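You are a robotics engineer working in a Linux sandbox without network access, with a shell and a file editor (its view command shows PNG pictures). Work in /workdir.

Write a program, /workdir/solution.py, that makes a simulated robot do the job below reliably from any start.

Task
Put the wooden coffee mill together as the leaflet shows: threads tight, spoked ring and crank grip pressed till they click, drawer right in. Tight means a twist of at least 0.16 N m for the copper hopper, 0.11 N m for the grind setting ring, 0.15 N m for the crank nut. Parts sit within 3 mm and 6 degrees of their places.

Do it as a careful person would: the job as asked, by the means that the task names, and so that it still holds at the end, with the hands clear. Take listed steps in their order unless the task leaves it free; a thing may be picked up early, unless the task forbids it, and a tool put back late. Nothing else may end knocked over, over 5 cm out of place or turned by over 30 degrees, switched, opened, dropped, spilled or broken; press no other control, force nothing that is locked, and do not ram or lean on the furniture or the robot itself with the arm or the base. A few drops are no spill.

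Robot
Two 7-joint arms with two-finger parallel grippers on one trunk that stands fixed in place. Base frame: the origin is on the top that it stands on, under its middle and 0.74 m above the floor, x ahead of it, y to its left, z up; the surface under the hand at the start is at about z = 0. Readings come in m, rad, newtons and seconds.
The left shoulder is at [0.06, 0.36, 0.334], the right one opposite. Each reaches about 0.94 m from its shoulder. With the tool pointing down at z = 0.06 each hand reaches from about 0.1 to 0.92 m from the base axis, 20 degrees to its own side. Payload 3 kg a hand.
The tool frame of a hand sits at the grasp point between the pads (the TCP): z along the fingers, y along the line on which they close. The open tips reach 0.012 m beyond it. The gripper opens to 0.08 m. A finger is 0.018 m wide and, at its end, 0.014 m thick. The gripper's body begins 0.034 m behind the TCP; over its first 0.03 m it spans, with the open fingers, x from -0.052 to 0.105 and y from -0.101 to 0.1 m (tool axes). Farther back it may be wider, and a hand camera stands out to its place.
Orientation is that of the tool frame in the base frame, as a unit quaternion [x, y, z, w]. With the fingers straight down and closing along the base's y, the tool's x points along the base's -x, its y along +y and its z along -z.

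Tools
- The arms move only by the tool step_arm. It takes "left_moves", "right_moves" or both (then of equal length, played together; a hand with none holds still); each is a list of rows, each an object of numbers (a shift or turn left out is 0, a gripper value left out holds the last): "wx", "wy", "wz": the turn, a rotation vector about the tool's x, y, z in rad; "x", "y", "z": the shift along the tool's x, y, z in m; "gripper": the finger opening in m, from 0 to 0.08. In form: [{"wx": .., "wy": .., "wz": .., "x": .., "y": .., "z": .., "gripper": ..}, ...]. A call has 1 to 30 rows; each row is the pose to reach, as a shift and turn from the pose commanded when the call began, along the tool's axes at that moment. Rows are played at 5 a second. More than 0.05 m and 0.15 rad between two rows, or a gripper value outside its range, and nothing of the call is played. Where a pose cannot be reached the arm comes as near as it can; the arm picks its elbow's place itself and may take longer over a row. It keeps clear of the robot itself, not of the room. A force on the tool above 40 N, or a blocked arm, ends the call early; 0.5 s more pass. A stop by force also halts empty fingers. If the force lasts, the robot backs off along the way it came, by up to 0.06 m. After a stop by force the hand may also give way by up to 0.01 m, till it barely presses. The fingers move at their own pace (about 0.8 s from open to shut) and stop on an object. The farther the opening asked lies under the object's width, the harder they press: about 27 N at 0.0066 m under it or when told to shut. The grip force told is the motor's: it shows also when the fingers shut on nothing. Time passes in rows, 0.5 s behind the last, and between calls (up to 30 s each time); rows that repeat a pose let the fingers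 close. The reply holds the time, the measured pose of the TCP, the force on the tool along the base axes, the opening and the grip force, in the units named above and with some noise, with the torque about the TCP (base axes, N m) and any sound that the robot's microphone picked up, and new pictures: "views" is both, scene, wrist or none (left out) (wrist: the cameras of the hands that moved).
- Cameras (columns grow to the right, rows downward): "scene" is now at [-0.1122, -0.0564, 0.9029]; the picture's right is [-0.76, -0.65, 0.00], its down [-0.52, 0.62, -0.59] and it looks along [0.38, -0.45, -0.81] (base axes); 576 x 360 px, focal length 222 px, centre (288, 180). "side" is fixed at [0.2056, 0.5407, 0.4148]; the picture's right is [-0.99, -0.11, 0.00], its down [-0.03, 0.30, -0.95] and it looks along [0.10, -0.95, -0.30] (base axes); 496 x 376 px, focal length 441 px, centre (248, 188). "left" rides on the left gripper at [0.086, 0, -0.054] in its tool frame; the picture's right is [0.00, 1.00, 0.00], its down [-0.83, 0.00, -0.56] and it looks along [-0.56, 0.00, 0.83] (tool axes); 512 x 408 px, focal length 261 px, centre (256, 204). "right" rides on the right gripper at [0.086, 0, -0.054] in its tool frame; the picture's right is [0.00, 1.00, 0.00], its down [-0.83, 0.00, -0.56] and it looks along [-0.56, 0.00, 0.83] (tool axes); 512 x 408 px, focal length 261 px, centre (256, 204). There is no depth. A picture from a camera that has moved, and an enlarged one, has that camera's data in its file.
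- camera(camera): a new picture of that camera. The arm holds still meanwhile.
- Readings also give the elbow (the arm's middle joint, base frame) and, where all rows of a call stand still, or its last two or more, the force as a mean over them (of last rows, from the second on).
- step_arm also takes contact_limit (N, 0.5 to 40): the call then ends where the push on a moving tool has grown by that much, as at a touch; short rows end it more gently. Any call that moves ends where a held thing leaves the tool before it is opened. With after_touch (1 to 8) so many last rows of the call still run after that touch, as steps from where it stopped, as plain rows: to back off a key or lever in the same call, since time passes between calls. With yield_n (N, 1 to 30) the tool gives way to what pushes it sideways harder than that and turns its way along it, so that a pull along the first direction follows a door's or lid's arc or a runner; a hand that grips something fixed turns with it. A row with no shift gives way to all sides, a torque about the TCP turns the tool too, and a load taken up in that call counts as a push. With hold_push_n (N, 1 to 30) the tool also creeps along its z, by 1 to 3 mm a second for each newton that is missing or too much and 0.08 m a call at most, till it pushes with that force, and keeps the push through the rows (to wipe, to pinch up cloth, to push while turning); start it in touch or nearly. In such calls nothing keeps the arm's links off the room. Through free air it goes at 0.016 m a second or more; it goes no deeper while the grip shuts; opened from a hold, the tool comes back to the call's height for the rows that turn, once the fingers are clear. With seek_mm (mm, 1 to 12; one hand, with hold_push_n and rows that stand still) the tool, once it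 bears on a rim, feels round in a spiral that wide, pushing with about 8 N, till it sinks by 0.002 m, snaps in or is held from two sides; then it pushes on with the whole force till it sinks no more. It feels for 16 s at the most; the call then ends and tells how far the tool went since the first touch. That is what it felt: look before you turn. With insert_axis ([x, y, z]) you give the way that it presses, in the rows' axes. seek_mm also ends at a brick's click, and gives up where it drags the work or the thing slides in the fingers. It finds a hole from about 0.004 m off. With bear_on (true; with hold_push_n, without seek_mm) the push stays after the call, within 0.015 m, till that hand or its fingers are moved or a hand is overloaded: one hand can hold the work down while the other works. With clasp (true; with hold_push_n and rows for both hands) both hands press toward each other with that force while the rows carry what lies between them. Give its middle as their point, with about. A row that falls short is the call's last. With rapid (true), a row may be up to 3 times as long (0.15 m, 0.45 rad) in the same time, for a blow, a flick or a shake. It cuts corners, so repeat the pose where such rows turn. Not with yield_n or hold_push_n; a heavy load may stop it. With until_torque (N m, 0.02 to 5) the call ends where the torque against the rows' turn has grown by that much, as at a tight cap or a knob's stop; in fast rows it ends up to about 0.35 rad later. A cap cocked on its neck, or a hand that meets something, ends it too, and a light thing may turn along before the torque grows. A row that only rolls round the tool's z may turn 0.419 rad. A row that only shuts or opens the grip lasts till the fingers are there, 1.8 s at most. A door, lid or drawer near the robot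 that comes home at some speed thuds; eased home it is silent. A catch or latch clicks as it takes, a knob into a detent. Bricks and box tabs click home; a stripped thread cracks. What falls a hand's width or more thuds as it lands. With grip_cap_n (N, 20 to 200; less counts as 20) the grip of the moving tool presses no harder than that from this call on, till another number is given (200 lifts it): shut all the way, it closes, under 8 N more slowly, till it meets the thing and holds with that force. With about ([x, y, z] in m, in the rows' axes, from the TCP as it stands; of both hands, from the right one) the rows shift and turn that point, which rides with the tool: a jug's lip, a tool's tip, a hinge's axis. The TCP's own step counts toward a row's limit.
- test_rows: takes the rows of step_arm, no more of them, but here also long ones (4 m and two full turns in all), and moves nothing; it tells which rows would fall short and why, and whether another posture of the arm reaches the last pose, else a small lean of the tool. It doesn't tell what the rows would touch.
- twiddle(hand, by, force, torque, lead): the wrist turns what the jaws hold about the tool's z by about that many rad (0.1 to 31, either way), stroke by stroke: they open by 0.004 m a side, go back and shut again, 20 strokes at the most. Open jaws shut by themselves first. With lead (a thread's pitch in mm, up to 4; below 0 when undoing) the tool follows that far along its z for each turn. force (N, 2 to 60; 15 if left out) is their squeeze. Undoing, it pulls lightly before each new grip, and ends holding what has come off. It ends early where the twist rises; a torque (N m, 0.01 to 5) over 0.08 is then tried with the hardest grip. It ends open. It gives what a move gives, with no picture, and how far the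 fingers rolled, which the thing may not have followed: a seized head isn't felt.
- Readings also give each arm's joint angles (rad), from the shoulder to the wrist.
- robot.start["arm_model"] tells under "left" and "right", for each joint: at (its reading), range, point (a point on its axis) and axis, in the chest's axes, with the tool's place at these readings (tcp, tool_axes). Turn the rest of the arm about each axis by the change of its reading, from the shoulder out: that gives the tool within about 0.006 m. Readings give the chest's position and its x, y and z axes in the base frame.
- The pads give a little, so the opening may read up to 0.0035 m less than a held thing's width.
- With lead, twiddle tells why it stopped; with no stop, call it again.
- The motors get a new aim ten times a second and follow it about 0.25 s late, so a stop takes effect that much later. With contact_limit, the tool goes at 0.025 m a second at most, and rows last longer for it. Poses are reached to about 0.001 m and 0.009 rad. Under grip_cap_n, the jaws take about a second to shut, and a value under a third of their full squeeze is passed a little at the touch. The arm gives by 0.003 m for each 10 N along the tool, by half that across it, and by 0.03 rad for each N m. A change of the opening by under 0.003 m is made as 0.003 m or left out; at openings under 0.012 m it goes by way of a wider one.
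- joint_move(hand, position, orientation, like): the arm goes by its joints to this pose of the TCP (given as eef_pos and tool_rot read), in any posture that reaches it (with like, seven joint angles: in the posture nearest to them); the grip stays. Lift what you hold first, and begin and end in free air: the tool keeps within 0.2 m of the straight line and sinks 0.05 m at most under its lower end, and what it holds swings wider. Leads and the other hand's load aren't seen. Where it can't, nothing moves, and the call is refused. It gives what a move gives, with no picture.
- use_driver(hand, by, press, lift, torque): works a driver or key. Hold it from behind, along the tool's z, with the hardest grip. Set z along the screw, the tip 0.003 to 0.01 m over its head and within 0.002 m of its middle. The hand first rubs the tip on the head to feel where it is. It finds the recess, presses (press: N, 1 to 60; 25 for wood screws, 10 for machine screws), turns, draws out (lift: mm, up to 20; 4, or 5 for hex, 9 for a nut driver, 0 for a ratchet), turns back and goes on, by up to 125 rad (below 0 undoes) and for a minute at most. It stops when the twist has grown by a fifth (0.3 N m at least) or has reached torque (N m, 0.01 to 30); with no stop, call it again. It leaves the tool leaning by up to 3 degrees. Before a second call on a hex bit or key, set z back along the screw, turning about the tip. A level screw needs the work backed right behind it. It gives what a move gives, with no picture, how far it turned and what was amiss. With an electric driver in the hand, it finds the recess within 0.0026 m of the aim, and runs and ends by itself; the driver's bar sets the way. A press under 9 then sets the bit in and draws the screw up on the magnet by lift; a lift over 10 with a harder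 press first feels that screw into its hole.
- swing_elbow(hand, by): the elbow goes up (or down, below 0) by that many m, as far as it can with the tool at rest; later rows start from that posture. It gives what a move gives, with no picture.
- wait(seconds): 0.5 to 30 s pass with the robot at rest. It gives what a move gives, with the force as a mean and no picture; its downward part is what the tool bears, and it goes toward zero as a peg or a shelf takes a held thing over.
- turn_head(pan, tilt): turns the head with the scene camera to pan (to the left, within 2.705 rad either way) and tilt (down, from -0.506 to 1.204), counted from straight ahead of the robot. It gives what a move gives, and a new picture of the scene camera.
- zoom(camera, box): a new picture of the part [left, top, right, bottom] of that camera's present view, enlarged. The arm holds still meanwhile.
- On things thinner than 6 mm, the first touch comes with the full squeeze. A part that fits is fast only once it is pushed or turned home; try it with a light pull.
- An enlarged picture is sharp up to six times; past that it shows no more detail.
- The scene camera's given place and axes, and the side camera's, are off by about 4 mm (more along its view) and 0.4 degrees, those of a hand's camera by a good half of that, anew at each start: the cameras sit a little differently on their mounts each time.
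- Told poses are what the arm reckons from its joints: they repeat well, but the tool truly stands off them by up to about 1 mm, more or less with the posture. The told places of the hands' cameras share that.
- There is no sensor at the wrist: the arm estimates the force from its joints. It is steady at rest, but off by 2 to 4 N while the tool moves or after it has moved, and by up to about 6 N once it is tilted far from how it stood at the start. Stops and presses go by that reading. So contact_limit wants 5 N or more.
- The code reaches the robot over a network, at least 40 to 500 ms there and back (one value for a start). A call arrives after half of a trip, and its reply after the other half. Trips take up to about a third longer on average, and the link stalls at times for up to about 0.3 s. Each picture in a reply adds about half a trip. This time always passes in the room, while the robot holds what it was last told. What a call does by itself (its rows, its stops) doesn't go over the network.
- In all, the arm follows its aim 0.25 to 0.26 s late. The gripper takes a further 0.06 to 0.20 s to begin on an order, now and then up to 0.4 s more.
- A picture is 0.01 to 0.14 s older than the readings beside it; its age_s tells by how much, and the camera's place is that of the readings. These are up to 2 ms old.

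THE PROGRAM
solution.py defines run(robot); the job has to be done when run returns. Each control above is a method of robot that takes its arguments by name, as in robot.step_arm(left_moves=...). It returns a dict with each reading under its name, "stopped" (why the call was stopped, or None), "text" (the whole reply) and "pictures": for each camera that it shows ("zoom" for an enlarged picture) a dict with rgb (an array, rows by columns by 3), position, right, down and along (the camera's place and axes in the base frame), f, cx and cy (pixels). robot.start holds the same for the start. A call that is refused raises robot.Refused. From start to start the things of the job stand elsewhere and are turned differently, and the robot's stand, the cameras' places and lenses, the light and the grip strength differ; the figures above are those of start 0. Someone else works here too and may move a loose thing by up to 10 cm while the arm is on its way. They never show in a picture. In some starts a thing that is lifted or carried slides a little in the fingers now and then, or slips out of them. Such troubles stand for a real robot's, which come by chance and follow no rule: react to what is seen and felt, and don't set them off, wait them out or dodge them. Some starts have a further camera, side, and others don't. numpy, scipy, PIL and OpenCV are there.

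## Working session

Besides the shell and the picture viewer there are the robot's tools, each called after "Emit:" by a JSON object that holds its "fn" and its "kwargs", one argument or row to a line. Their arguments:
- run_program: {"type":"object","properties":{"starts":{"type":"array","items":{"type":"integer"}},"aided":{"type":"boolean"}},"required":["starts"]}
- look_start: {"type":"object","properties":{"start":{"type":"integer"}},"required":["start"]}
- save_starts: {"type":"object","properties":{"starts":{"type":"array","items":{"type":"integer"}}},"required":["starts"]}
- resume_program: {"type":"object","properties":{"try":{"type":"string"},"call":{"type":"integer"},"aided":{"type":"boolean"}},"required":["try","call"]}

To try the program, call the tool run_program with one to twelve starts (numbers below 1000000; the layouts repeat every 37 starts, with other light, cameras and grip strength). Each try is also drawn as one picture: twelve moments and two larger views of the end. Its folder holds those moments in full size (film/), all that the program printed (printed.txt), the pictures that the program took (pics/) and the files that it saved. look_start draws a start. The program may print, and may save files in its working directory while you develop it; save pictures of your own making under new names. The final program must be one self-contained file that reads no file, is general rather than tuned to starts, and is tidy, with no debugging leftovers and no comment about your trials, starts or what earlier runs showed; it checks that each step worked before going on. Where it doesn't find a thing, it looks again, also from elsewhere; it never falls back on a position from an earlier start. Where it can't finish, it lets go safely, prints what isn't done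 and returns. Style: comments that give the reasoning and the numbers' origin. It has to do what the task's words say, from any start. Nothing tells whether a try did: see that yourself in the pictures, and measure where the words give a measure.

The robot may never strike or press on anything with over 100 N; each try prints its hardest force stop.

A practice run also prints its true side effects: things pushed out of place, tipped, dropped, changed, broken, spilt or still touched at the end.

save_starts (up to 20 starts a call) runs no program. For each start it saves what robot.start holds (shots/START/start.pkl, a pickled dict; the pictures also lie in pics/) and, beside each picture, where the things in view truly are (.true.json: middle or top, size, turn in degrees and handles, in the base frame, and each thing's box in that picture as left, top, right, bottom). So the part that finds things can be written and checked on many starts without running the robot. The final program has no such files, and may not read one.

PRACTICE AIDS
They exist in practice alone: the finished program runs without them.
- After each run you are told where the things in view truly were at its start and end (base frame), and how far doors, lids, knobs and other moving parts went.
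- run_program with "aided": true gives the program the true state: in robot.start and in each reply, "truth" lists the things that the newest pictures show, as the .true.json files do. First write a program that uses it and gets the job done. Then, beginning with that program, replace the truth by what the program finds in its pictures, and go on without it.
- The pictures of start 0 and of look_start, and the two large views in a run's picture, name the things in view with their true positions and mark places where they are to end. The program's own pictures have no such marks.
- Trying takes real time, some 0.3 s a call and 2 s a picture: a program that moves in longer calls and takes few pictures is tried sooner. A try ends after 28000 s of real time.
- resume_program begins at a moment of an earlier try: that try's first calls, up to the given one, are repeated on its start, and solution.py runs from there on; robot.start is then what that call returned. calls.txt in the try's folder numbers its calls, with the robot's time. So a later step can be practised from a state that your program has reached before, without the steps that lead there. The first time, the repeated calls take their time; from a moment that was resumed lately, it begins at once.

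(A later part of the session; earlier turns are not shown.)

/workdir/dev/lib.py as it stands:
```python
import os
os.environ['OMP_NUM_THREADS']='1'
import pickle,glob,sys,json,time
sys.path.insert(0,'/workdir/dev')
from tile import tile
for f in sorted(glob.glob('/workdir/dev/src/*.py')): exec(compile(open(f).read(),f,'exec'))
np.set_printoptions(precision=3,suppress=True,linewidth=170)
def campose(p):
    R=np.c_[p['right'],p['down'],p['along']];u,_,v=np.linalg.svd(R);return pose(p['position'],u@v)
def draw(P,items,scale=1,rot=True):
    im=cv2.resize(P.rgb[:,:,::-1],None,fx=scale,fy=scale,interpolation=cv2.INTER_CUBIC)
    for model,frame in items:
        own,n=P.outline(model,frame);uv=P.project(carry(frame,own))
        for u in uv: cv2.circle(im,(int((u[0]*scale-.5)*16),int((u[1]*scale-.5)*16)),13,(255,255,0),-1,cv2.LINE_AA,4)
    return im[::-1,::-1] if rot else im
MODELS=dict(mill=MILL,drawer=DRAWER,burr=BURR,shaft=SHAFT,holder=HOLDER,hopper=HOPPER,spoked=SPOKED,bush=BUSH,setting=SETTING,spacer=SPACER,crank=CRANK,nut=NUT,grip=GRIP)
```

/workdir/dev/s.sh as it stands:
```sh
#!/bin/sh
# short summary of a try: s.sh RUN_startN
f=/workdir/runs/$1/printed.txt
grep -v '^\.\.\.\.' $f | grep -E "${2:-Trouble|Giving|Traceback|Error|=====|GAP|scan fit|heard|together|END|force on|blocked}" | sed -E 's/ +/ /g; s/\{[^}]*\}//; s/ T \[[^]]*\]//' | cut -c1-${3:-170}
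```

```bash
cd /workdir; free -g; cat /sys/fs/cgroup/memory.max /sys/fs/cgroup/memory.peak /sys/fs/cgroup/memory.events /sys/fs/cgroup/cpu.max 2>&1; nproc; df -h /workdir | tail -1; cat /tmp/all.txt; ls runs/043_start8 runs/043_start5 runs/043_start16 runs/043_start1; tail -3 runs/043_start1/calls.txt; for s in 18 19 20 26; do grep -E "scan fit003|calibrated|SURVEY" runs/043_start$s/printed.txt | sed -E 's/.*missing/missing/' | cut -c1-100; done; cat dev/t12.py
```

```text
               total        used        free      shared  buff/cache   available
Mem:               3           0           3           0           0           3
Swap:              0           0           0
cat: /sys/fs/cgroup/memory.max: No such file or directory
cat: /sys/fs/cgroup/memory.peak: No such file or directory
cat: /sys/fs/cgroup/memory.events: No such file or directory
cat: /sys/fs/cgroup/cpu.max: No such file or directory
2
/dev/vda        252G  6.0G   76G   8% /
37
      1 !!! MOCK strokes 12
      1 !!! MOCK bad line right True   rise line <genexpr>
      1 !!! MOCK bad line left False   screw_on st screw_by_strokes
      1 !!! MOCK bad line left False   close_on line <genexpr>
runs/043_start1:
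calls.txt
film
film.png
fit001.pkl
fit001_c4.jpg
fit002.pkl
fit002_c4.jpg
pics
printed.txt
solution.py

runs/043_start16:
fit001.pkl
fit001_c5.jpg
fit002.pkl
fit002_c5.jpg
pics
printed.txt
solution.py

runs/043_start5:
fit001.pkl
fit001_c5.jpg
fit002.pkl
fit002_c5.jpg
pics
printed.txt
solution.py

runs/043_start8:
fit001.pkl
fit001_c5.jpg
fit002.pkl
fit002_c5.jpg
pics
printed.txt
solution.py
14 19.0 s zoom
15 19.8 s zoom
16 20.6 s zoom
missing ['crank grip', 'bronze bush'] 555s
[20] calibrated left [-1.46 -1.41 -3.76] [ 1.05  0.2  -2.02] share 0.98
[24] calibrated right [ 2.29 -0.22 -2.42] [-0.07  0.52  1.16] share 0.96
[39] SURVEY tape 0.066 head error [ 3.7  -0.14 -0.  ] body [ 443. -217.] y-88 t0; holder [ 461. -385
missing ['crank grip', 'bronze bush'] 158s
[18] calibrated left [-3.11  1.6  -1.89] [-0.53  0.88  0.08] share 0.99
[22] calibrated right [ 3.08 -0.19 -0.03] [ 0.21 -1.37 -4.06] share 1.00
[37] SURVEY tape 0.164 head error [8.93 3.87 0.  ] body [ 399. -126.] y-90 t0; holder [ 468. -307.] 
missing ['drawer', 'crank grip', 'bronze bush'] 48s
[19] calibrated left [ 0.86 -0.84 -0.89] [0.71 0.49 0.79] share 0.95
[23] calibrated right [-0.42 -1.55  1.77] [ 1.64 -1.81 -0.33] share 0.95
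[56] SURVEY tape 0.066 head error [-3.78 -1.57 -0.  ] body [ 403. -216.] y-5 t0; holder [ 360. -397.
missing ['crank grip', 'bronze bush'] 43s
[17] calibrated left [ 1.19 -0.79  0.09] [1.7  2.09 1.36] share 0.98
[21] calibrated right [-0.31 -0.5  -3.57] [ 0.82 -0.77 -0.15] share 1.00
[53] SURVEY tape 0.165 head error [ 0.74  3.27 -0.  ] body [ 355. -112.] y-20 t0; holder [ 354. -319
from lib import *
def load(f):
    d=pickle.load(open(f,'rb')); return Picture(d,d['camera']),d
def test(f,m,tape,blocks=[],rots=[np.eye(3)]):
    P,d=load(f)
    class A: shoulder=np.array([.06,-.36,.334])
    class B: shoulder=np.array([.06,.36,.334])
    balls=np.array([[9,9,9,.01]]) if d['tool'] is None else swept([d['tool']],np.vstack([FINGER_BALLS+(0,.04,0,.005),(FINGER_BALLS+(0,.04,0,.005))*(1,-1,1,1)]))
    s=Scan(P,balls,robot_blocks([A,B])+blocks,[(0,.72),(tape-.7,tape+.13)],tape)
    fr,mer=s.find(m,rots)
    if fr is None: print(f,'none'); return s
    print(f,m.name,fr[:3,3],'merit %.2f region %.2f'%(mer,s.lay_on(m,fr,s.likeness(m),0)[1])); return s
if __name__=='__main__':
  ims=[]
  for f,m,t in (('037_start5/fit006',BURR,-.132),('037_start5/fit032',BURR,-.132),('037_start5/fit016',BURR,-.132),('037_start7/fit010',NUT,.167),('037_start5/fit013',SPACER,-.132)):
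    s=test('/workdir/runs/'+f+'.pkl',m,t); ims.append(cv2.cvtColor((s.likeness(m)*s.bare*255).astype(np.uint8),cv2.COLOR_GRAY2BGR)[::-1,::-1])
  tile(ims,3,size=(384,306))
```

```bash
cd /workdir; for s in 26 19 20 18; do echo "-- $s"; sh dev/s.sh 043_start$s 'Trouble|Giving|=====|heard|force on' 150; done
```

```text
-- 26
[0] ===== survey t 0 real 0
[53] ===== start_drawer drawer t 125 real 656
Trouble: the mill is not where it was. Trying again.
Trouble: the bronze bush slipped out of the fingers. Trying again.
Trouble: the drawer slipped out of the fingers. Trying again.
Trouble: the drawer caught on its way in. Trying again.
[249] ===== push_drawer drawer t 708 real 1455
[264] ===== put_on ring burr t 748 real 1495
[282] ===== put_on burr shaft t 791 real 1543
[300] ===== screw_on copper hopper t 832 real 1588
[370] ===== put_on spoked ring t 1038 real 1858
[390] step_arm r  [ 343.2 -116.1 147.4] F [-8.7, -4.4, 21.4] w 21.7 | heard: snap
[392] ===== put_on bronze bush t 1103 real 1925
[457] ===== screw_on grind setting ring t 1283 real 2160
[492] ===== put_on crank spacer t 1484 real 2417
[512] ===== put_on crank t 1560 real 2494
Trouble: the crank slipped out of the fingers. Trying again.
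Trouble: no free way for the right arm. Trying again.
Trouble: the right arm was stopped on its way. Trying again.
Trouble: the right arm was stopped on its way. Trying again.
Trouble: the right arm was stopped on its way. Trying again.
Trouble: the right arm was stopped on its way. Trying again.
Giving up: the fingers did not close on the crank. Not done: crank, crank nut, crank grip
-- 19
[0] ===== survey t 0 real 0
[37] ===== start_drawer drawer t 105 real 642
[96] ===== push_drawer drawer t 316 real 869
[116] ===== put_on ring burr t 377 real 933
[134] ===== put_on burr shaft t 440 real 990
[151] ===== screw_on copper hopper t 490 real 1048
[225] ===== put_on spoked ring t 739 real 1357
[255] ===== close_catches t 817 real 1446
[270] step_arm r  [ 401.2 -125.7 152.5] F [-4.9, -2.0, 22.4] w 14.7 | heard: snap
[271] ===== put_on bronze bush t 859 real 1493
[292] ===== screw_on grind setting ring t 917 real 1566
[326] ===== put_on crank spacer t 1084 real 1768
Trouble: no hand can take the crank spacer to its place. Trying again.
Trouble: no hand can take the crank spacer to its place. Trying again.
Trouble: no hand can take the crank spacer to its place. Trying again.
Trouble: no hand can take the crank spacer to its place. Trying again.
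Trouble: no hand can take the crank spacer to its place. Trying again.
Trouble: no hand can take the crank spacer to its place. Trying again.
Giving up: no hand can take the crank spacer to its place. Not done: crank spacer, crank, crank nut, crank grip
-- 20
[0] ===== survey t 0 real 0
[56] ===== start_drawer drawer t 160 real 696
Trouble: the mill is not where it was. Trying again.
Trouble: the mill is not where it was. Trying again.
[199] ===== push_drawer drawer t 626 real 1295
[214] ===== put_on ring burr t 670 real 1337
[250] ===== put_on burr shaft t 767 real 1440
[268] ===== screw_on copper hopper t 812 real 1490
[337] ===== put_on spoked ring t 1023 real 1755
[357] step_arm r  [ 405.4 -212.7 147.3] F [-5.9, -6.2, 22.0] w 21.3 | heard: snap
[359] ===== put_on bronze bush t 1091 real 1834
[381] ===== screw_on grind setting ring t 1154 real 1904
[411] ===== put_on crank spacer t 1328 real 2121
Trouble: the fingers did not close on the crank spacer. Trying again.
[447] ===== put_on crank t 1447 real 2242
[477] ===== screw_on crank nut t 1538 real 2363
[522] ===== put_on crank grip t 1849 real 2843
[586] step_arm r  [ 395.9 -142.1 197.2] F [0.7, -1.4, 1.3] w 42.3 | heard: thud
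[587] ===== close_catches t 2025 real 3030
[611] step_arm r  [ 405.8 -212.7 181.7] F [-2.2, -0.9, 16.9] w 30.4 | heard: pop
[642] step_arm l  [ 404.9 -214.4 164.1] F [-0.6, 1.2, 3.5] w 31.5 | stopped in row 4 (left hand): the force on the tool passed its limit at 40 N (the 
Trouble: the crank grip is not seen in its place. Trying again.
[741] step_arm r  [ 405.8 -212.2 164. ] F [-1.0, -1.8, 3.8] w 30.8 | stopped in row 3 (right hand): the force on the tool passed its limit at 41 N (th
Trouble: the crank grip is not seen in its place. Trying again.
Trouble: the crank grip is not seen in its place. Trying again.
[980] step_arm l  [ 406.2 -215.1 164. ] F [-0.5, 1.9, 3.7] w 31.5 | stopped in row 4 (left hand): the force on the tool passed its limit at 40 N (the 
Trouble: the crank grip is not seen in its place. Trying again.
Trouble: the crank grip is not seen in its place. Trying again.
-- 18
[0] ===== survey t 0 real 0
[39] ===== start_drawer drawer t 83 real 655
Trouble: no way to bring the drawer. Trying again.
[115] ===== push_drawer drawer t 403 real 1007
[136] ===== put_on ring burr t 462 real 1070
[157] ===== put_on burr shaft t 526 real 1130
[179] ===== screw_on copper hopper t 585 real 1192
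[258] ===== put_on spoked ring t 882 real 1575
Trouble: the spoked ring slipped out of the fingers. Trying again.
Trouble: the right arm was stopped on its way. Trying again.
[323] step_arm l  [ 443.8 -214.4 146.2] F [-5.8, 6.4, 20.4] w 21.8 | heard: snap
[325] ===== put_on bronze bush t 1076 real 1815
[352] ===== screw_on grind setting ring t 1166 real 1913
[372] twiddle r  [ 444. -215.5 153.1] F [0.7, 1.0, -0.3] w 37.7 | heard: pop / fingers rolled: 2.356 / strokes: 2 / stopped: it has come off its threa
[373] twiddle r  [ 443.8 -215.2 152.8] F [-0.3, 1.4, -0.3] w 57.7 | heard: snap / fingers rolled: 0.768 / strokes: 3 / stopped: the twist at the wrist
[384] ===== put_on crank spacer t 1343 real 2134
[407] ===== put_on crank t 1440 real 2232
[438] ===== screw_on crank nut t 1538 real 2353
[485] ===== put_on crank grip t 1902 real 2998
Trouble: the crank grip is not where it was. Trying again.
[553] ===== close_catches t 2092 real 3207
[560] step_arm r  [ 377.9 -181.9 184.2] F [-2.3, 1.7, 0.4] w 46.5 | heard: snap
[562] ===== aim_crank crank grip t 2128 real 3247
```

```bash
cd /workdir; free -m; ls dev/src dev; wc -l dev/src/*.py; cat dev/build.sh; cat dev/src/45_scan.py
```

```text
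               total        used        free      shared  buff/cache   available
Mem:            3984         361        3170          13         686        3622
Swap:              0           0           0
dev:
all.sh
build.sh
cal.py
col.py
col2.py
ed.py
err.py
f0.txt
f1.txt
feas.py
hooks.py
kin0.py
land.py
landz.py
lay0.png
lay1.png
layouts.py
leaf.png
lib.py
lk.py
meas.py
mkstate.py
mont.py
o.png
o1.png
o2.png
o3.png
off.py
ortho.py
p.sh
pics.py
poses.pkl
s.sh
sct.py
sct2.py
self.pkl
src
src_v1
src_v2
src_v3
src_v4
src_v5
st.py
state.py
sv.py
svt.py
t.py
t10.py
t11.py
t12.py
t13.py
t14.py
t15.py
t16.py
t17.py
t2.py
t3.py
t4.py
t5.py
t6.py
t7.py
t8.py
t9.py
tile.py
tint.py
truth.py
unf.py
wire.py
wire2.py
x1.py
x10.py
x11.py
x12.py
x13.py
x14.py
x2.py
x3.py
x4.py
x5.py
x6.py
x7.py
x8.py
x9.py
x_cell.py
x_kin.py
x_lib.py

dev/src:
10_geom.py
15_solids.py
20_parts.py
30_arm.py
40_vision.py
45_scan.py
50_cell.py
55_planning.py
60_handling.py
65_survey.py
70_job.py
   154 dev/src/10_geom.py
   124 dev/src/15_solids.py
   162 dev/src/20_parts.py
   398 dev/src/30_arm.py
   192 dev/src/40_vision.py
   113 dev/src/45_scan.py
   150 dev/src/50_cell.py
   234 dev/src/55_planning.py
   219 dev/src/60_handling.py
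   250 dev/src/65_survey.py
   557 dev/src/70_job.py
  2553 total
#!/bin/sh
# build.sh            -> final program;  build.sh FILE... -> development build with hooks and the given files
cd /workdir
if [ $# -eq 0 ]; then cat dev/src/*.py > solution.py; else cat dev/src/*.py dev/hooks.py "$@" > solution.py; fi
python3 -m py_compile solution.py && rm -rf __pycache__


class Scan:
    """A picture that is searched for parts whose place is not known.

    Each part makes a patch of its own tint on the table. The shapes are first laid on these
    patches, and the best of them then on the picture's edges."""

    def __init__(self, picture, robot_balls, blocks, area, tape):
        """blocks: what is known to stand in the view. area: the x and y ranges to be searched."""
        self.picture, size = picture, picture.size
        rays = picture.rays(np.stack(np.meshgrid(*(np.arange(2, side, 4) for side in size)), -1))
        towards = robot_balls[:, :3] - picture.eye
        blind = (rays @ towards.T > np.sqrt(np.maximum(norm(towards) ** 2 - robot_balls[:, 3] ** 2, 0))).any(-1)
        ground = picture.eye[:2] + rays[..., :2] * picture.eye[2] / np.maximum(-rays[..., 2:], 1e-3)
        table = ((ground > np.min(area, 1)) & (ground < np.max(area, 1))).all(-1) & ~blind
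        blind, self.bare, near_tape = (
            cv2.resize(mask.astype(np.uint8), tuple(size), interpolation=cv2.INTER_NEAREST)
            for mask in (blind, table, abs(ground[..., 1] - tape) < 0.03))
        picture.blind = blind > 0
        self.cover(blocks)
        # Logarithms against the table's colour take out light and colour cast. Shade is warmer
        # by a fixed share of its darkness; with that taken out too, shadows vanish.
        tone = np.log(cv2.GaussianBlur(picture.rgb.astype(np.float32), (0, 0), 1.2) + 4)
        tone -= np.median(tone[(self.bare > 0) | ~self.bare.any()][::7], 0)
        red, yellow = np.moveaxis(tone[..., :2] - tone[..., 1:] + tone.mean(2, keepdims=True) * np.float32((0.08, 0.11)), 2, 0)
        # The grain of the wood varies twice as much in yellow as in red.
        self.hue, strength = np.arctan2(yellow / 2, red), np.hypot(yellow / 2, red)
        on_tape = (near_tape > 0) & (yellow > 0) & (abs(red + 0.03 * yellow) < 0.04)
        self.strength = strength * ~on_tape
        # Glare and black show no tint; only the shade right under a thing is as dark.
        self.layers = {GLARE: np.clip((picture.rgb[..., 1] - 235.0) / 12, 0, 1),
                       BLACK: np.clip((-0.9 - tone.mean(2)) / 0.3, 0, 1) * (strength < 0.25)}
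        self.foreign = np.maximum(np.clip(self.strength / 0.04 - 1, 0, 1), self.layers[GLARE])

    def on_level(self, pixel, height):
        ray = self.picture.rays(np.asarray(pixel, float))
        return self.picture.eye + ray * (self.picture.eye[2] - height) / max(-ray[2], 0.05)

    def cover(self, blocks):
        """Takes what these blocks hide out of the search."""
        for block in blocks:
            points = block_corners(block, 2 * MM)
            points = points[(points - self.picture.eye) @ self.picture.camera[:3, 2] > 0.02]
            if len(points) > 2:
                cv2.fillConvexPoly(self.bare, cv2.convexHull(self.picture.project(points).astype(np.int32)), 0)

    def patches(self, layer):
        """Where a layer is high over more than 5 mm; gaps of that size are closed."""
        grain = self.picture.pixel_size(self.on_level(self.picture.size / 2, 0))
        disc = cv2.getStructuringElement(cv2.MORPH_ELLIPSE, (int(5 * MM / grain) | 1,) * 2)
        return cv2.morphologyEx(cv2.morphologyEx(self.bare * (layer > 0.5), cv2.MORPH_CLOSE, disc), cv2.MORPH_OPEN, disc)

    def sees(self, points):
        """Which of these points on the table are seen to be empty."""
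        pixels = self.picture.project(points)
        return self.picture.shows(pixels, 10) & self.picture.at(self.bare > self.patches(self.foreign), pixels)

    def likeness(self, model):
        """Per pixel, how well it goes with one of the part's materials (0 to 1)."""
        for material in set(MATERIALS[model]) - set(self.layers):
            hue, spread, least = material
            self.layers[material] = (np.clip(2 - abs(wrap(self.hue / DEG - hue, 360)) / spread, 0, 1)
                                     * np.clip(2 * self.strength / least - 1.5, 0, 1))
        return np.max([self.layers[material] for material in MATERIALS[model]], 0)

    def lay_on(self, model, frame, likeness, reach):
        """Shifts a part till its silhouette is full of its tint and has none of it round about.

        Gives the pose, and how far that is so (0 to 1). What is hidden counts for neither."""
        picture, step = self.picture, model.size / 28
        shifts = int(reach / step)
        ticks = np.arange(-24 - shifts, 25 + shifts) * step
        level = carry(frame, model.middle) + np.stack(np.broadcast_arrays(ticks[:, None], ticks, 0), -1)
        pixels = picture.project(level)
        seen = picture.at(self.bare, pixels) * picture.shows(pixels) > 0
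        like, foreign = picture.at(likeness, pixels), picture.at(self.foreign, pixels)
        beyond = 2 * level[shifts:shifts + 49, shifts:shifts + 49].reshape(-1, 3) - picture.eye
        inside = hidden(picture.eye, beyond, [(solid, frame) for solid in model.solids]).reshape(49, 49)
        filled = ndimage.binary_fill_holes(inside)
        around = ndimage.binary_dilation(filled, iterations=3) & ~filled
        full, spilt = (cv2.matchTemplate(np.float32(layer), np.float32(mask / max(mask.sum(), 1)), cv2.TM_CCORR)
                       for layer, mask in ((np.where(seen, like, 0.4), inside),
                                           (np.where(seen, np.maximum(like, foreign / 2), 0.4), around)))
        best = np.unravel_index((full - spilt).argmax(), full.shape)
        return shifted(frame, np.r_[np.array(best) - shifts, 0] * step), (full - spilt)[best]

    def find(self, model, rots):
        """The best (pose, merit) for a part that rests turned in one of these ways."""
        picture, likeness, guesses = self.picture, self.likeness(model), []
        labels = ndimage.label(self.patches(likeness))[0]
        for (rows, columns), rot in itertools.product(ndimage.value_indices(labels, ignore_value=0).values(), rots):
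            centre, radius = cv2.minEnclosingCircle(np.float32(np.c_[columns, rows]))
            middle = self.on_level(centre, carry(model.resting(rot), model.middle)[2])
            radius *= picture.pixel_size(middle)
            if radius > 0.25 * model.size:
                # The patch may be a piece of the part, or hold its neighbours as well.
                reach = min(abs(radius - 0.45 * model.size), 0.1) + 0.15 * model.size
                yaws = [0] if model.round and abs(rot[2, 2]) > 0.99 else range(0, 90 if model is MILL else 360, 12)
                tries = [self.lay_on(model, upright(*middle[:2], 0, yaw * DEG) @ model.resting(rot), likeness, reach)
                         for yaw in yaws]
                guesses += [(*found, len(yaws) > 1) for found in sorted(tries, key=lambda found: -found[1])[:5]]
        found = []
        for frame, score, turns in sorted(guesses, key=lambda guess: -guess[1])[:8]:
            if score > 0.35:
                yaws = np.arange(-8, 9, 2) * DEG if turns else [0]
                frame, _ = best_turn(picture, model, frame, carry(frame, model.middle), yaws,
                                     model.size / 15, model.size / 60)
                frame, share = fit(picture, model, frame, pose(carry(frame, model.middle)),
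                                   [3 * MM, 3 * MM, 0, 0, 0, 0.1 * turns], max(model.size / 50, MM))
                # In doubt, a part stands upright.
                found.append((frame, (share + self.lay_on(model, frame, likeness, 0)[1] + 0.05 * (frame[2, 2] - 1)) / 2))
        return max(found, key=lambda option: option[1], default=(None, 0.0))
```

```bash
cd /workdir; cat dev/src/40_vision.py; cat dev/x10.py
```

```text
# --------------------------------------------------------------------------------------
# Seeing. There is no depth, so a part is placed by laying its shape's edges on the edges
# in the picture.
# --------------------------------------------------------------------------------------
class Picture:
    def __init__(self, shot, camera, fingers=(), tool=None):
        self.rgb = shot["rgb"]
        self.focal, self.centre = shot["f"], np.array([shot["cx"], shot["cy"]])
        self.camera = camera        # pose: x right, y down, z along the view
        self.fingers = list(fingers)
        self.screens = list(fingers)    # (solid, pose) pairs known to stand in the view
        self.tool = tool
        self.size = np.array(self.rgb.shape[1::-1])
        self.blind = np.zeros(self.rgb.shape[:2], bool)     # where the robot is in the way
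        # In logarithms an edge is as strong in shade as in light; the 30 tames dark grain.
        self.tone = np.log(self.rgb.astype(np.float32) + 30)
        self.blurs, self.slopes = {}, {}

    @property
    def eye(self):
        return self.camera[:3, 3]

    def project(self, points):
        local = (points - self.eye) @ self.camera[:3, :3]
        return self.centre + self.focal * local[..., :2] / np.maximum(local[..., 2:], 1e-3)

    def rays(self, pixels):
        local = np.concatenate([(pixels - self.centre) / self.focal, np.ones(pixels.shape[:-1] + (1,))], -1)
        return unit(local @ self.camera[:3, :3].T)

    def at(self, layer, pixels):
        """The values that a layer of the picture has at these pixels."""
        columns, rows = (pixels[..., k].clip(0, self.size[k] - 1).astype(int) for k in (0, 1))
        return layer.reshape(-1, *layer.shape[2:]).take(rows * self.size[0] + columns, 0)

    def motion(self, points, shifts):
        """How the points' pixels move when the points move by small shifts."""
        return (self.project(points + shifts * 1e-5) - self.project(points)) * 1e5

    def shows(self, pixels, border=2):
        inside = abs(pixels - self.size / 2) < self.size / 2 - border
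        return inside[..., 0] & inside[..., 1] & ~self.at(self.blind, pixels)

    def pixel_size(self, point):
        return (point - self.eye) @ self.camera[:3, 2] / self.focal

    def blurred(self, sigma):
        sigma = max(0.75, round(sigma * 2) / 2)
        if sigma not in self.blurs:
            self.blurs[sigma] = cv2.GaussianBlur(self.tone, (0, 0), sigma)
        return self.blurs[sigma]

    def slope(self, sigma):
        """Per pixel, the edge strength (0 to 1) times the cosine and sine of twice its direction."""
        sigma = max(0.75, round(sigma * 2) / 2)
        if sigma not in self.slopes:
            gx, gy = (cv2.Sobel(self.blurred(sigma), -1, k, 1 - k) * (sigma + 0.7) / 8 for k in (1, 0))
            pair = np.stack([(gx * gx - gy * gy).sum(2), 2 * (gx * gy).sum(2)], -1)
            power = norm(pair)[..., None]
            self.slopes[sigma] = pair / (power + FAINT_EDGE ** 2)
        return self.slopes[sigma]

    def outline(self, model, frame, screens=()):
        """The visible edge points of a part (in its own frame) and their normals in the picture."""
        found = []
        for solid in model.solids:
            points, directions, outward = solid.edges(carry(inverse(frame @ solid.frame), self.eye))
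            rot = solid.frame[:3, :3].T
            found.append((carry(solid.frame, points), directions @ rot, outward @ rot))
        own, directions, outward = (np.vstack(arrays) for arrays in zip(*found))
        points = carry(frame, own)
        keep = self.shows(self.project(points)) & (points[:, 2] > -0.002)
        solids = [(solid, frame) for solid in model.solids] + list(screens) + self.screens
        keep[keep] = ~hidden(self.eye, carry(frame, own + 0.0003 * outward)[keep], solids)
        heading = unit(self.motion(points[keep], unit(directions[keep]) @ frame[:3, :3].T))
        return own[keep], heading[:, ::-1] * (1, -1)

    def nearest_edges(self, pixels, normals, reach):
        """Along each normal: how far off the best edge lies (px), and its strength (0 to 1)."""
        sigma = reach / 5
        steps = np.linspace(-reach, reach, 21)
        where = (pixels[:, None] + steps[:, None] * normals[:, None] - 0.5).astype(np.float32)
        strip = cv2.remap(self.blurred(sigma), where[..., 0], where[..., 1], cv2.INTER_CUBIC,
                          borderMode=cv2.BORDER_REPLICATE)
        slope = norm(np.gradient(strip, steps, axis=1)) * (max(sigma, 0.75) + 0.7)
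        left, middle, right = slope[:, :-2], slope[:, 1:-1], slope[:, 2:]
        appeal = np.where((middle >= left) & (middle > right), np.sqrt(middle), 0)
        best = (appeal * np.exp(-1.5 * (steps[1:-1] / reach) ** 2)).argmax(1)
        rows = np.arange(len(best))
        left, middle, right, appeal = (a[rows, best] for a in (left, middle, right, appeal))
        vertex = np.clip((right - left) / (2 * (2 * middle - left - right) + 1e-9), -1, 1)
        strength = (appeal > 0) * middle ** 2 / (middle ** 2 + FAINT_EDGE ** 2)
        return steps[best + 1] + vertex * (steps[1] - steps[0]), strength

    def agreement(self, pixels, normals, sigma):
        """How well edges of the right direction run through these pixels (0 to 1 each)."""
        pair = self.at(self.slope(sigma), pixels)
        return np.maximum(pair[..., 0] * (normals[..., 0] ** 2 - normals[..., 1] ** 2)
                          + pair[..., 1] * 2 * normals[..., 0] * normals[..., 1], 0)


FAINT_EDGE = 0.05       # an edge of this slope counts half: well above wood grain and noise
SIZE_ERROR = 0.12 * MM  # how well the models' radii are known
FEW_POINTS = 12         # with less of an outline in view, a part counts as hidden


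def nudged(frame, axes, change):
    """The frame after a small shift and turn (six numbers) along and about the given axes."""
    rot = axes[:3, :3]
    return shifted(swung(frame, axes[:3, 3], rot @ change[3:]), rot @ change[:3])


def adjust(sightings, place, spread, reaches, guess=0.0):
    """Finds the numbers that lay the outlines best on the pictures' edges.

    sightings: (picture, model) pairs. place(numbers): the pose for each of them. spread: how
    far from zero each number is expected (0: it is fixed). reaches: how far an edge is
    looked for in each round. Gives the numbers and the share of the outlines that found an edge."""
    spread = np.asarray(spread, float)
    free, numbers = np.flatnonzero(spread), np.zeros(len(spread)) + guess
    for reach in reaches:
        outlines = [picture.outline(model, frame)
                    for (picture, model), frame in zip(sightings, place(numbers))]
        used = [k for k, (own, _) in enumerate(outlines) if len(own)]
        if not used:
            return numbers, 0.0
        for _ in range(3):
            frames = place(numbers)
            moved = [place(numbers + 1e-5 * np.eye(len(spread))[k]) for k in free]
            rows, gaps, weights, close = [], [], [], []
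            for k in used:
                picture, (own, normals) = sightings[k][0], outlines[k]
                pixels = picture.project(carry(frames[k], own))
                grain = picture.pixel_size(carry(frames[k], own.mean(0)))
                span = max(reach / grain, 2.5)
                gap, strength = picture.nearest_edges(pixels, normals, span)
                rows.append(np.array([((picture.project(carry(other[k], own)) - pixels) * normals).sum(1)
                                      for other in moved]).T * 1e5)
                gaps.append(gap)
                # Neighbouring points share their errors, so one counts as good to a quarter
                # of a millimetre or one pixel only.
                weights.append(strength / (1 + (gap / (0.4 * span)) ** 2) ** 2
                               / max(0.25 * MM / grain, 1) ** 2)
                close.append(strength * (abs(gap) < max(0.35 * MM / grain, 1.2)))
            rows, gaps, weights = np.vstack(rows), np.concatenate(gaps), np.concatenate(weights)
            normal = rows.T @ (rows * weights[:, None]) + np.diag(spread[free] ** -2)
            numbers[free] += np.linalg.solve(normal, rows.T @ (weights * gaps)
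                                             - numbers[free] / spread[free] ** 2)
    return numbers, float(np.concatenate(close).mean())


def best_shift(picture, model, frame, axes, reach, step):
    """Tries shifts on a grid along the given axes; gives the best pose and its score."""
    ticks = np.arange(-int(reach / step), int(reach / step) + 1) * step
    shifts = np.array(list(itertools.product(ticks, repeat=len(axes)))) @ axes
    own, normals = picture.outline(model, frame)
    if len(own) < FEW_POINTS:
        return frame, 0.0
    every = slice(None, None, 1 + len(own) // 250)
    points = carry(frame, own[every])
    pixels = picture.project(points + shifts[:, None])
    sigma = 0.45 * step / picture.pixel_size(points.mean(0))
    scores = (picture.agreement(pixels, normals[every], sigma) * picture.shows(pixels)).mean(1)
    return shifted(frame, shifts[scores.argmax()]), scores.max()


def best_turn(picture, model, frame, centre, yaws, reach, step):
    """The same for several turns about the upright through a centre, with shifts on the level."""
    return max((best_shift(picture, model, swung(frame, centre, yaw * UP), np.eye(3)[:2], reach, step)
                for yaw in yaws), key=lambda found: found[1])


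def fit(picture, model, frame, axes, spread, reach=2 * MM, start=None):
    """Moves a part along and about the axes till it fits the picture.

    frame is where it is expected and spread how sure that is; start is a better first guess.
    Gives the pose, and the share of its outline that lies on edges."""
    # A model a tenth of a millimetre too large looks like a part nearer to the camera. A
    # seventh number, a shift along the line of sight, takes that up and is then dropped.
    own = picture.outline(model, frame if start is None else start)[0]
    if len(own) < FEW_POINTS:
        return frame, 0.0
    sight = carry(frame, own.mean(0)) - picture.eye
    spread = np.r_[spread, SIZE_ERROR / norm(own.std(0))]
    guess = np.zeros(7)
    if start is not None:
        change = inverse(axes) @ start @ inverse(frame) @ axes
        guess[:6] = np.r_[change[:3, 3], rotvec_of(change[:3, :3])]
    numbers, share = adjust([(picture, model)], lambda n: [shifted(nudged(frame, axes, n[:6]), n[6] * sight)],
                            spread, reach * np.array([1, 0.5, 0.25]), guess)
    return nudged(frame, axes, numbers[:6]), share
# unaided whole job with logging
def brief(t): return '%s %s y%.0f t%.0f'%(t.model.name.split()[-1][:6],(t.middle[:2]*1e3).round(0),yaw_of(t.frame)/DEG,tilt_of(t.frame)/DEG)
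def quiet(f):
    def g(*a,**k):
        q=getattr(DEV,'quiet',0); DEV.quiet=1; DEV.shares=[]
        try: return f(*a,**k)
        finally: DEV.quiet=q
    return g
_fi=quiet(Finder.find_in)
def find_in(s,scan,thing,viewer):
    f,m=_fi(s,scan,thing,viewer); DEV.found.append('%s %.2f'%(thing.model.name.split()[-1][:5],m)+(' t%.0f'%(tilt_of(f)/DEG) if f is not None and tilt_of(f)>.3 else '')); DEV.items+=[(thing.model,f)]*bool(f is not None and m>.5); return f,m
Finder.find_in=find_in
_si=Finder.search_in
def search_in(s,P,viewer=None):
    DEV.found=[]; DEV.items=[]; t=time.time(); sc=_si(s,P,viewer); overlay(P,DEV.items,'scan')
    say('scan fit%03d'%DEV.pic,viewer and viewer.side,' '.join(DEV.found),'| missing',[str(t) for t in s.missing()],'%.0fs'%(time.time()-t)); return sc
Finder.search_in=search_in
_sv=Finder.survey
def survey(s):
    _sv(s); say('SURVEY tape %.3f head error'%s.cell.tape,s.cell.head_error*1e3,'; '.join(brief(t) for t in s.cell.standing()))
Finder.survey=survey
_sq=Job.see_square
def see_square(s):
    P,f=_sq(s); overlay(P,[(SQUARE,f)],'square'); say('square %.1f'%(wrap(yaw_of(f),np.pi/2)/DEG),'pic',DEV.pic)
Job.see_square=see_square
_sg=Job.see_guide
def see_guide(s,a,seat):
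    f=_sg(s,a,seat); (f!=seat).any() and say('  guide',(f-seat)[:3,3]*1e3,'turn %.0f'%(wrap(yaw_of(f)-yaw_of(seat))/DEG)); return f
Job.see_guide=see_guide
_gap=Job.see_gap
def see_gap(s,t,*a):
    g=_gap(s,t,*a); say('GAP',t,'%.1f'%(g*1e3)); return g
Job.see_gap=see_gap
_lo=Job.lower_on
def lower_on(s,t):
    a=_lo(s,t); say('  landed',t,s.foot(a)*1e3); return a
Job.lower_on=lower_on
_ps=Job.persist
def persist(s,step,*a):
    if step!=s.close_catches or s.cell.open_catches: say('=====',step.__name__,*a,'t %.0f'%s.cell.reply['t'],'real %.0f'%(time.time()-DEV.t0))
    return _ps(s,step,*a)
_c2=Cell.call
def call2(s,name,**k):
    if time.time()-DEV.t0>LIMIT: raise RuntimeError('dev time limit')
    return _c2(s,name,**k)
Cell.call=call2; LIMIT=5000
Job.persist=persist
_fh=Job.free_hands
def free_hands(s):
    s.cell.call('camera',camera='scene')
    for a in s.cell.arms:
        if abs(a.joints-REST).max()>.1: s.cell.call('camera',camera=a.side)
    _fh(s)
Job.free_hands=free_hands
def run(robot):
    DEV.verbose=False
    try: Job(Cell(robot)).run()
    except Exception: traceback.print_exc(file=__import__('sys').stdout,limit=-3)
    say('END real %.0f'%(time.time()-DEV.t0)); print('.'*2400)
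```

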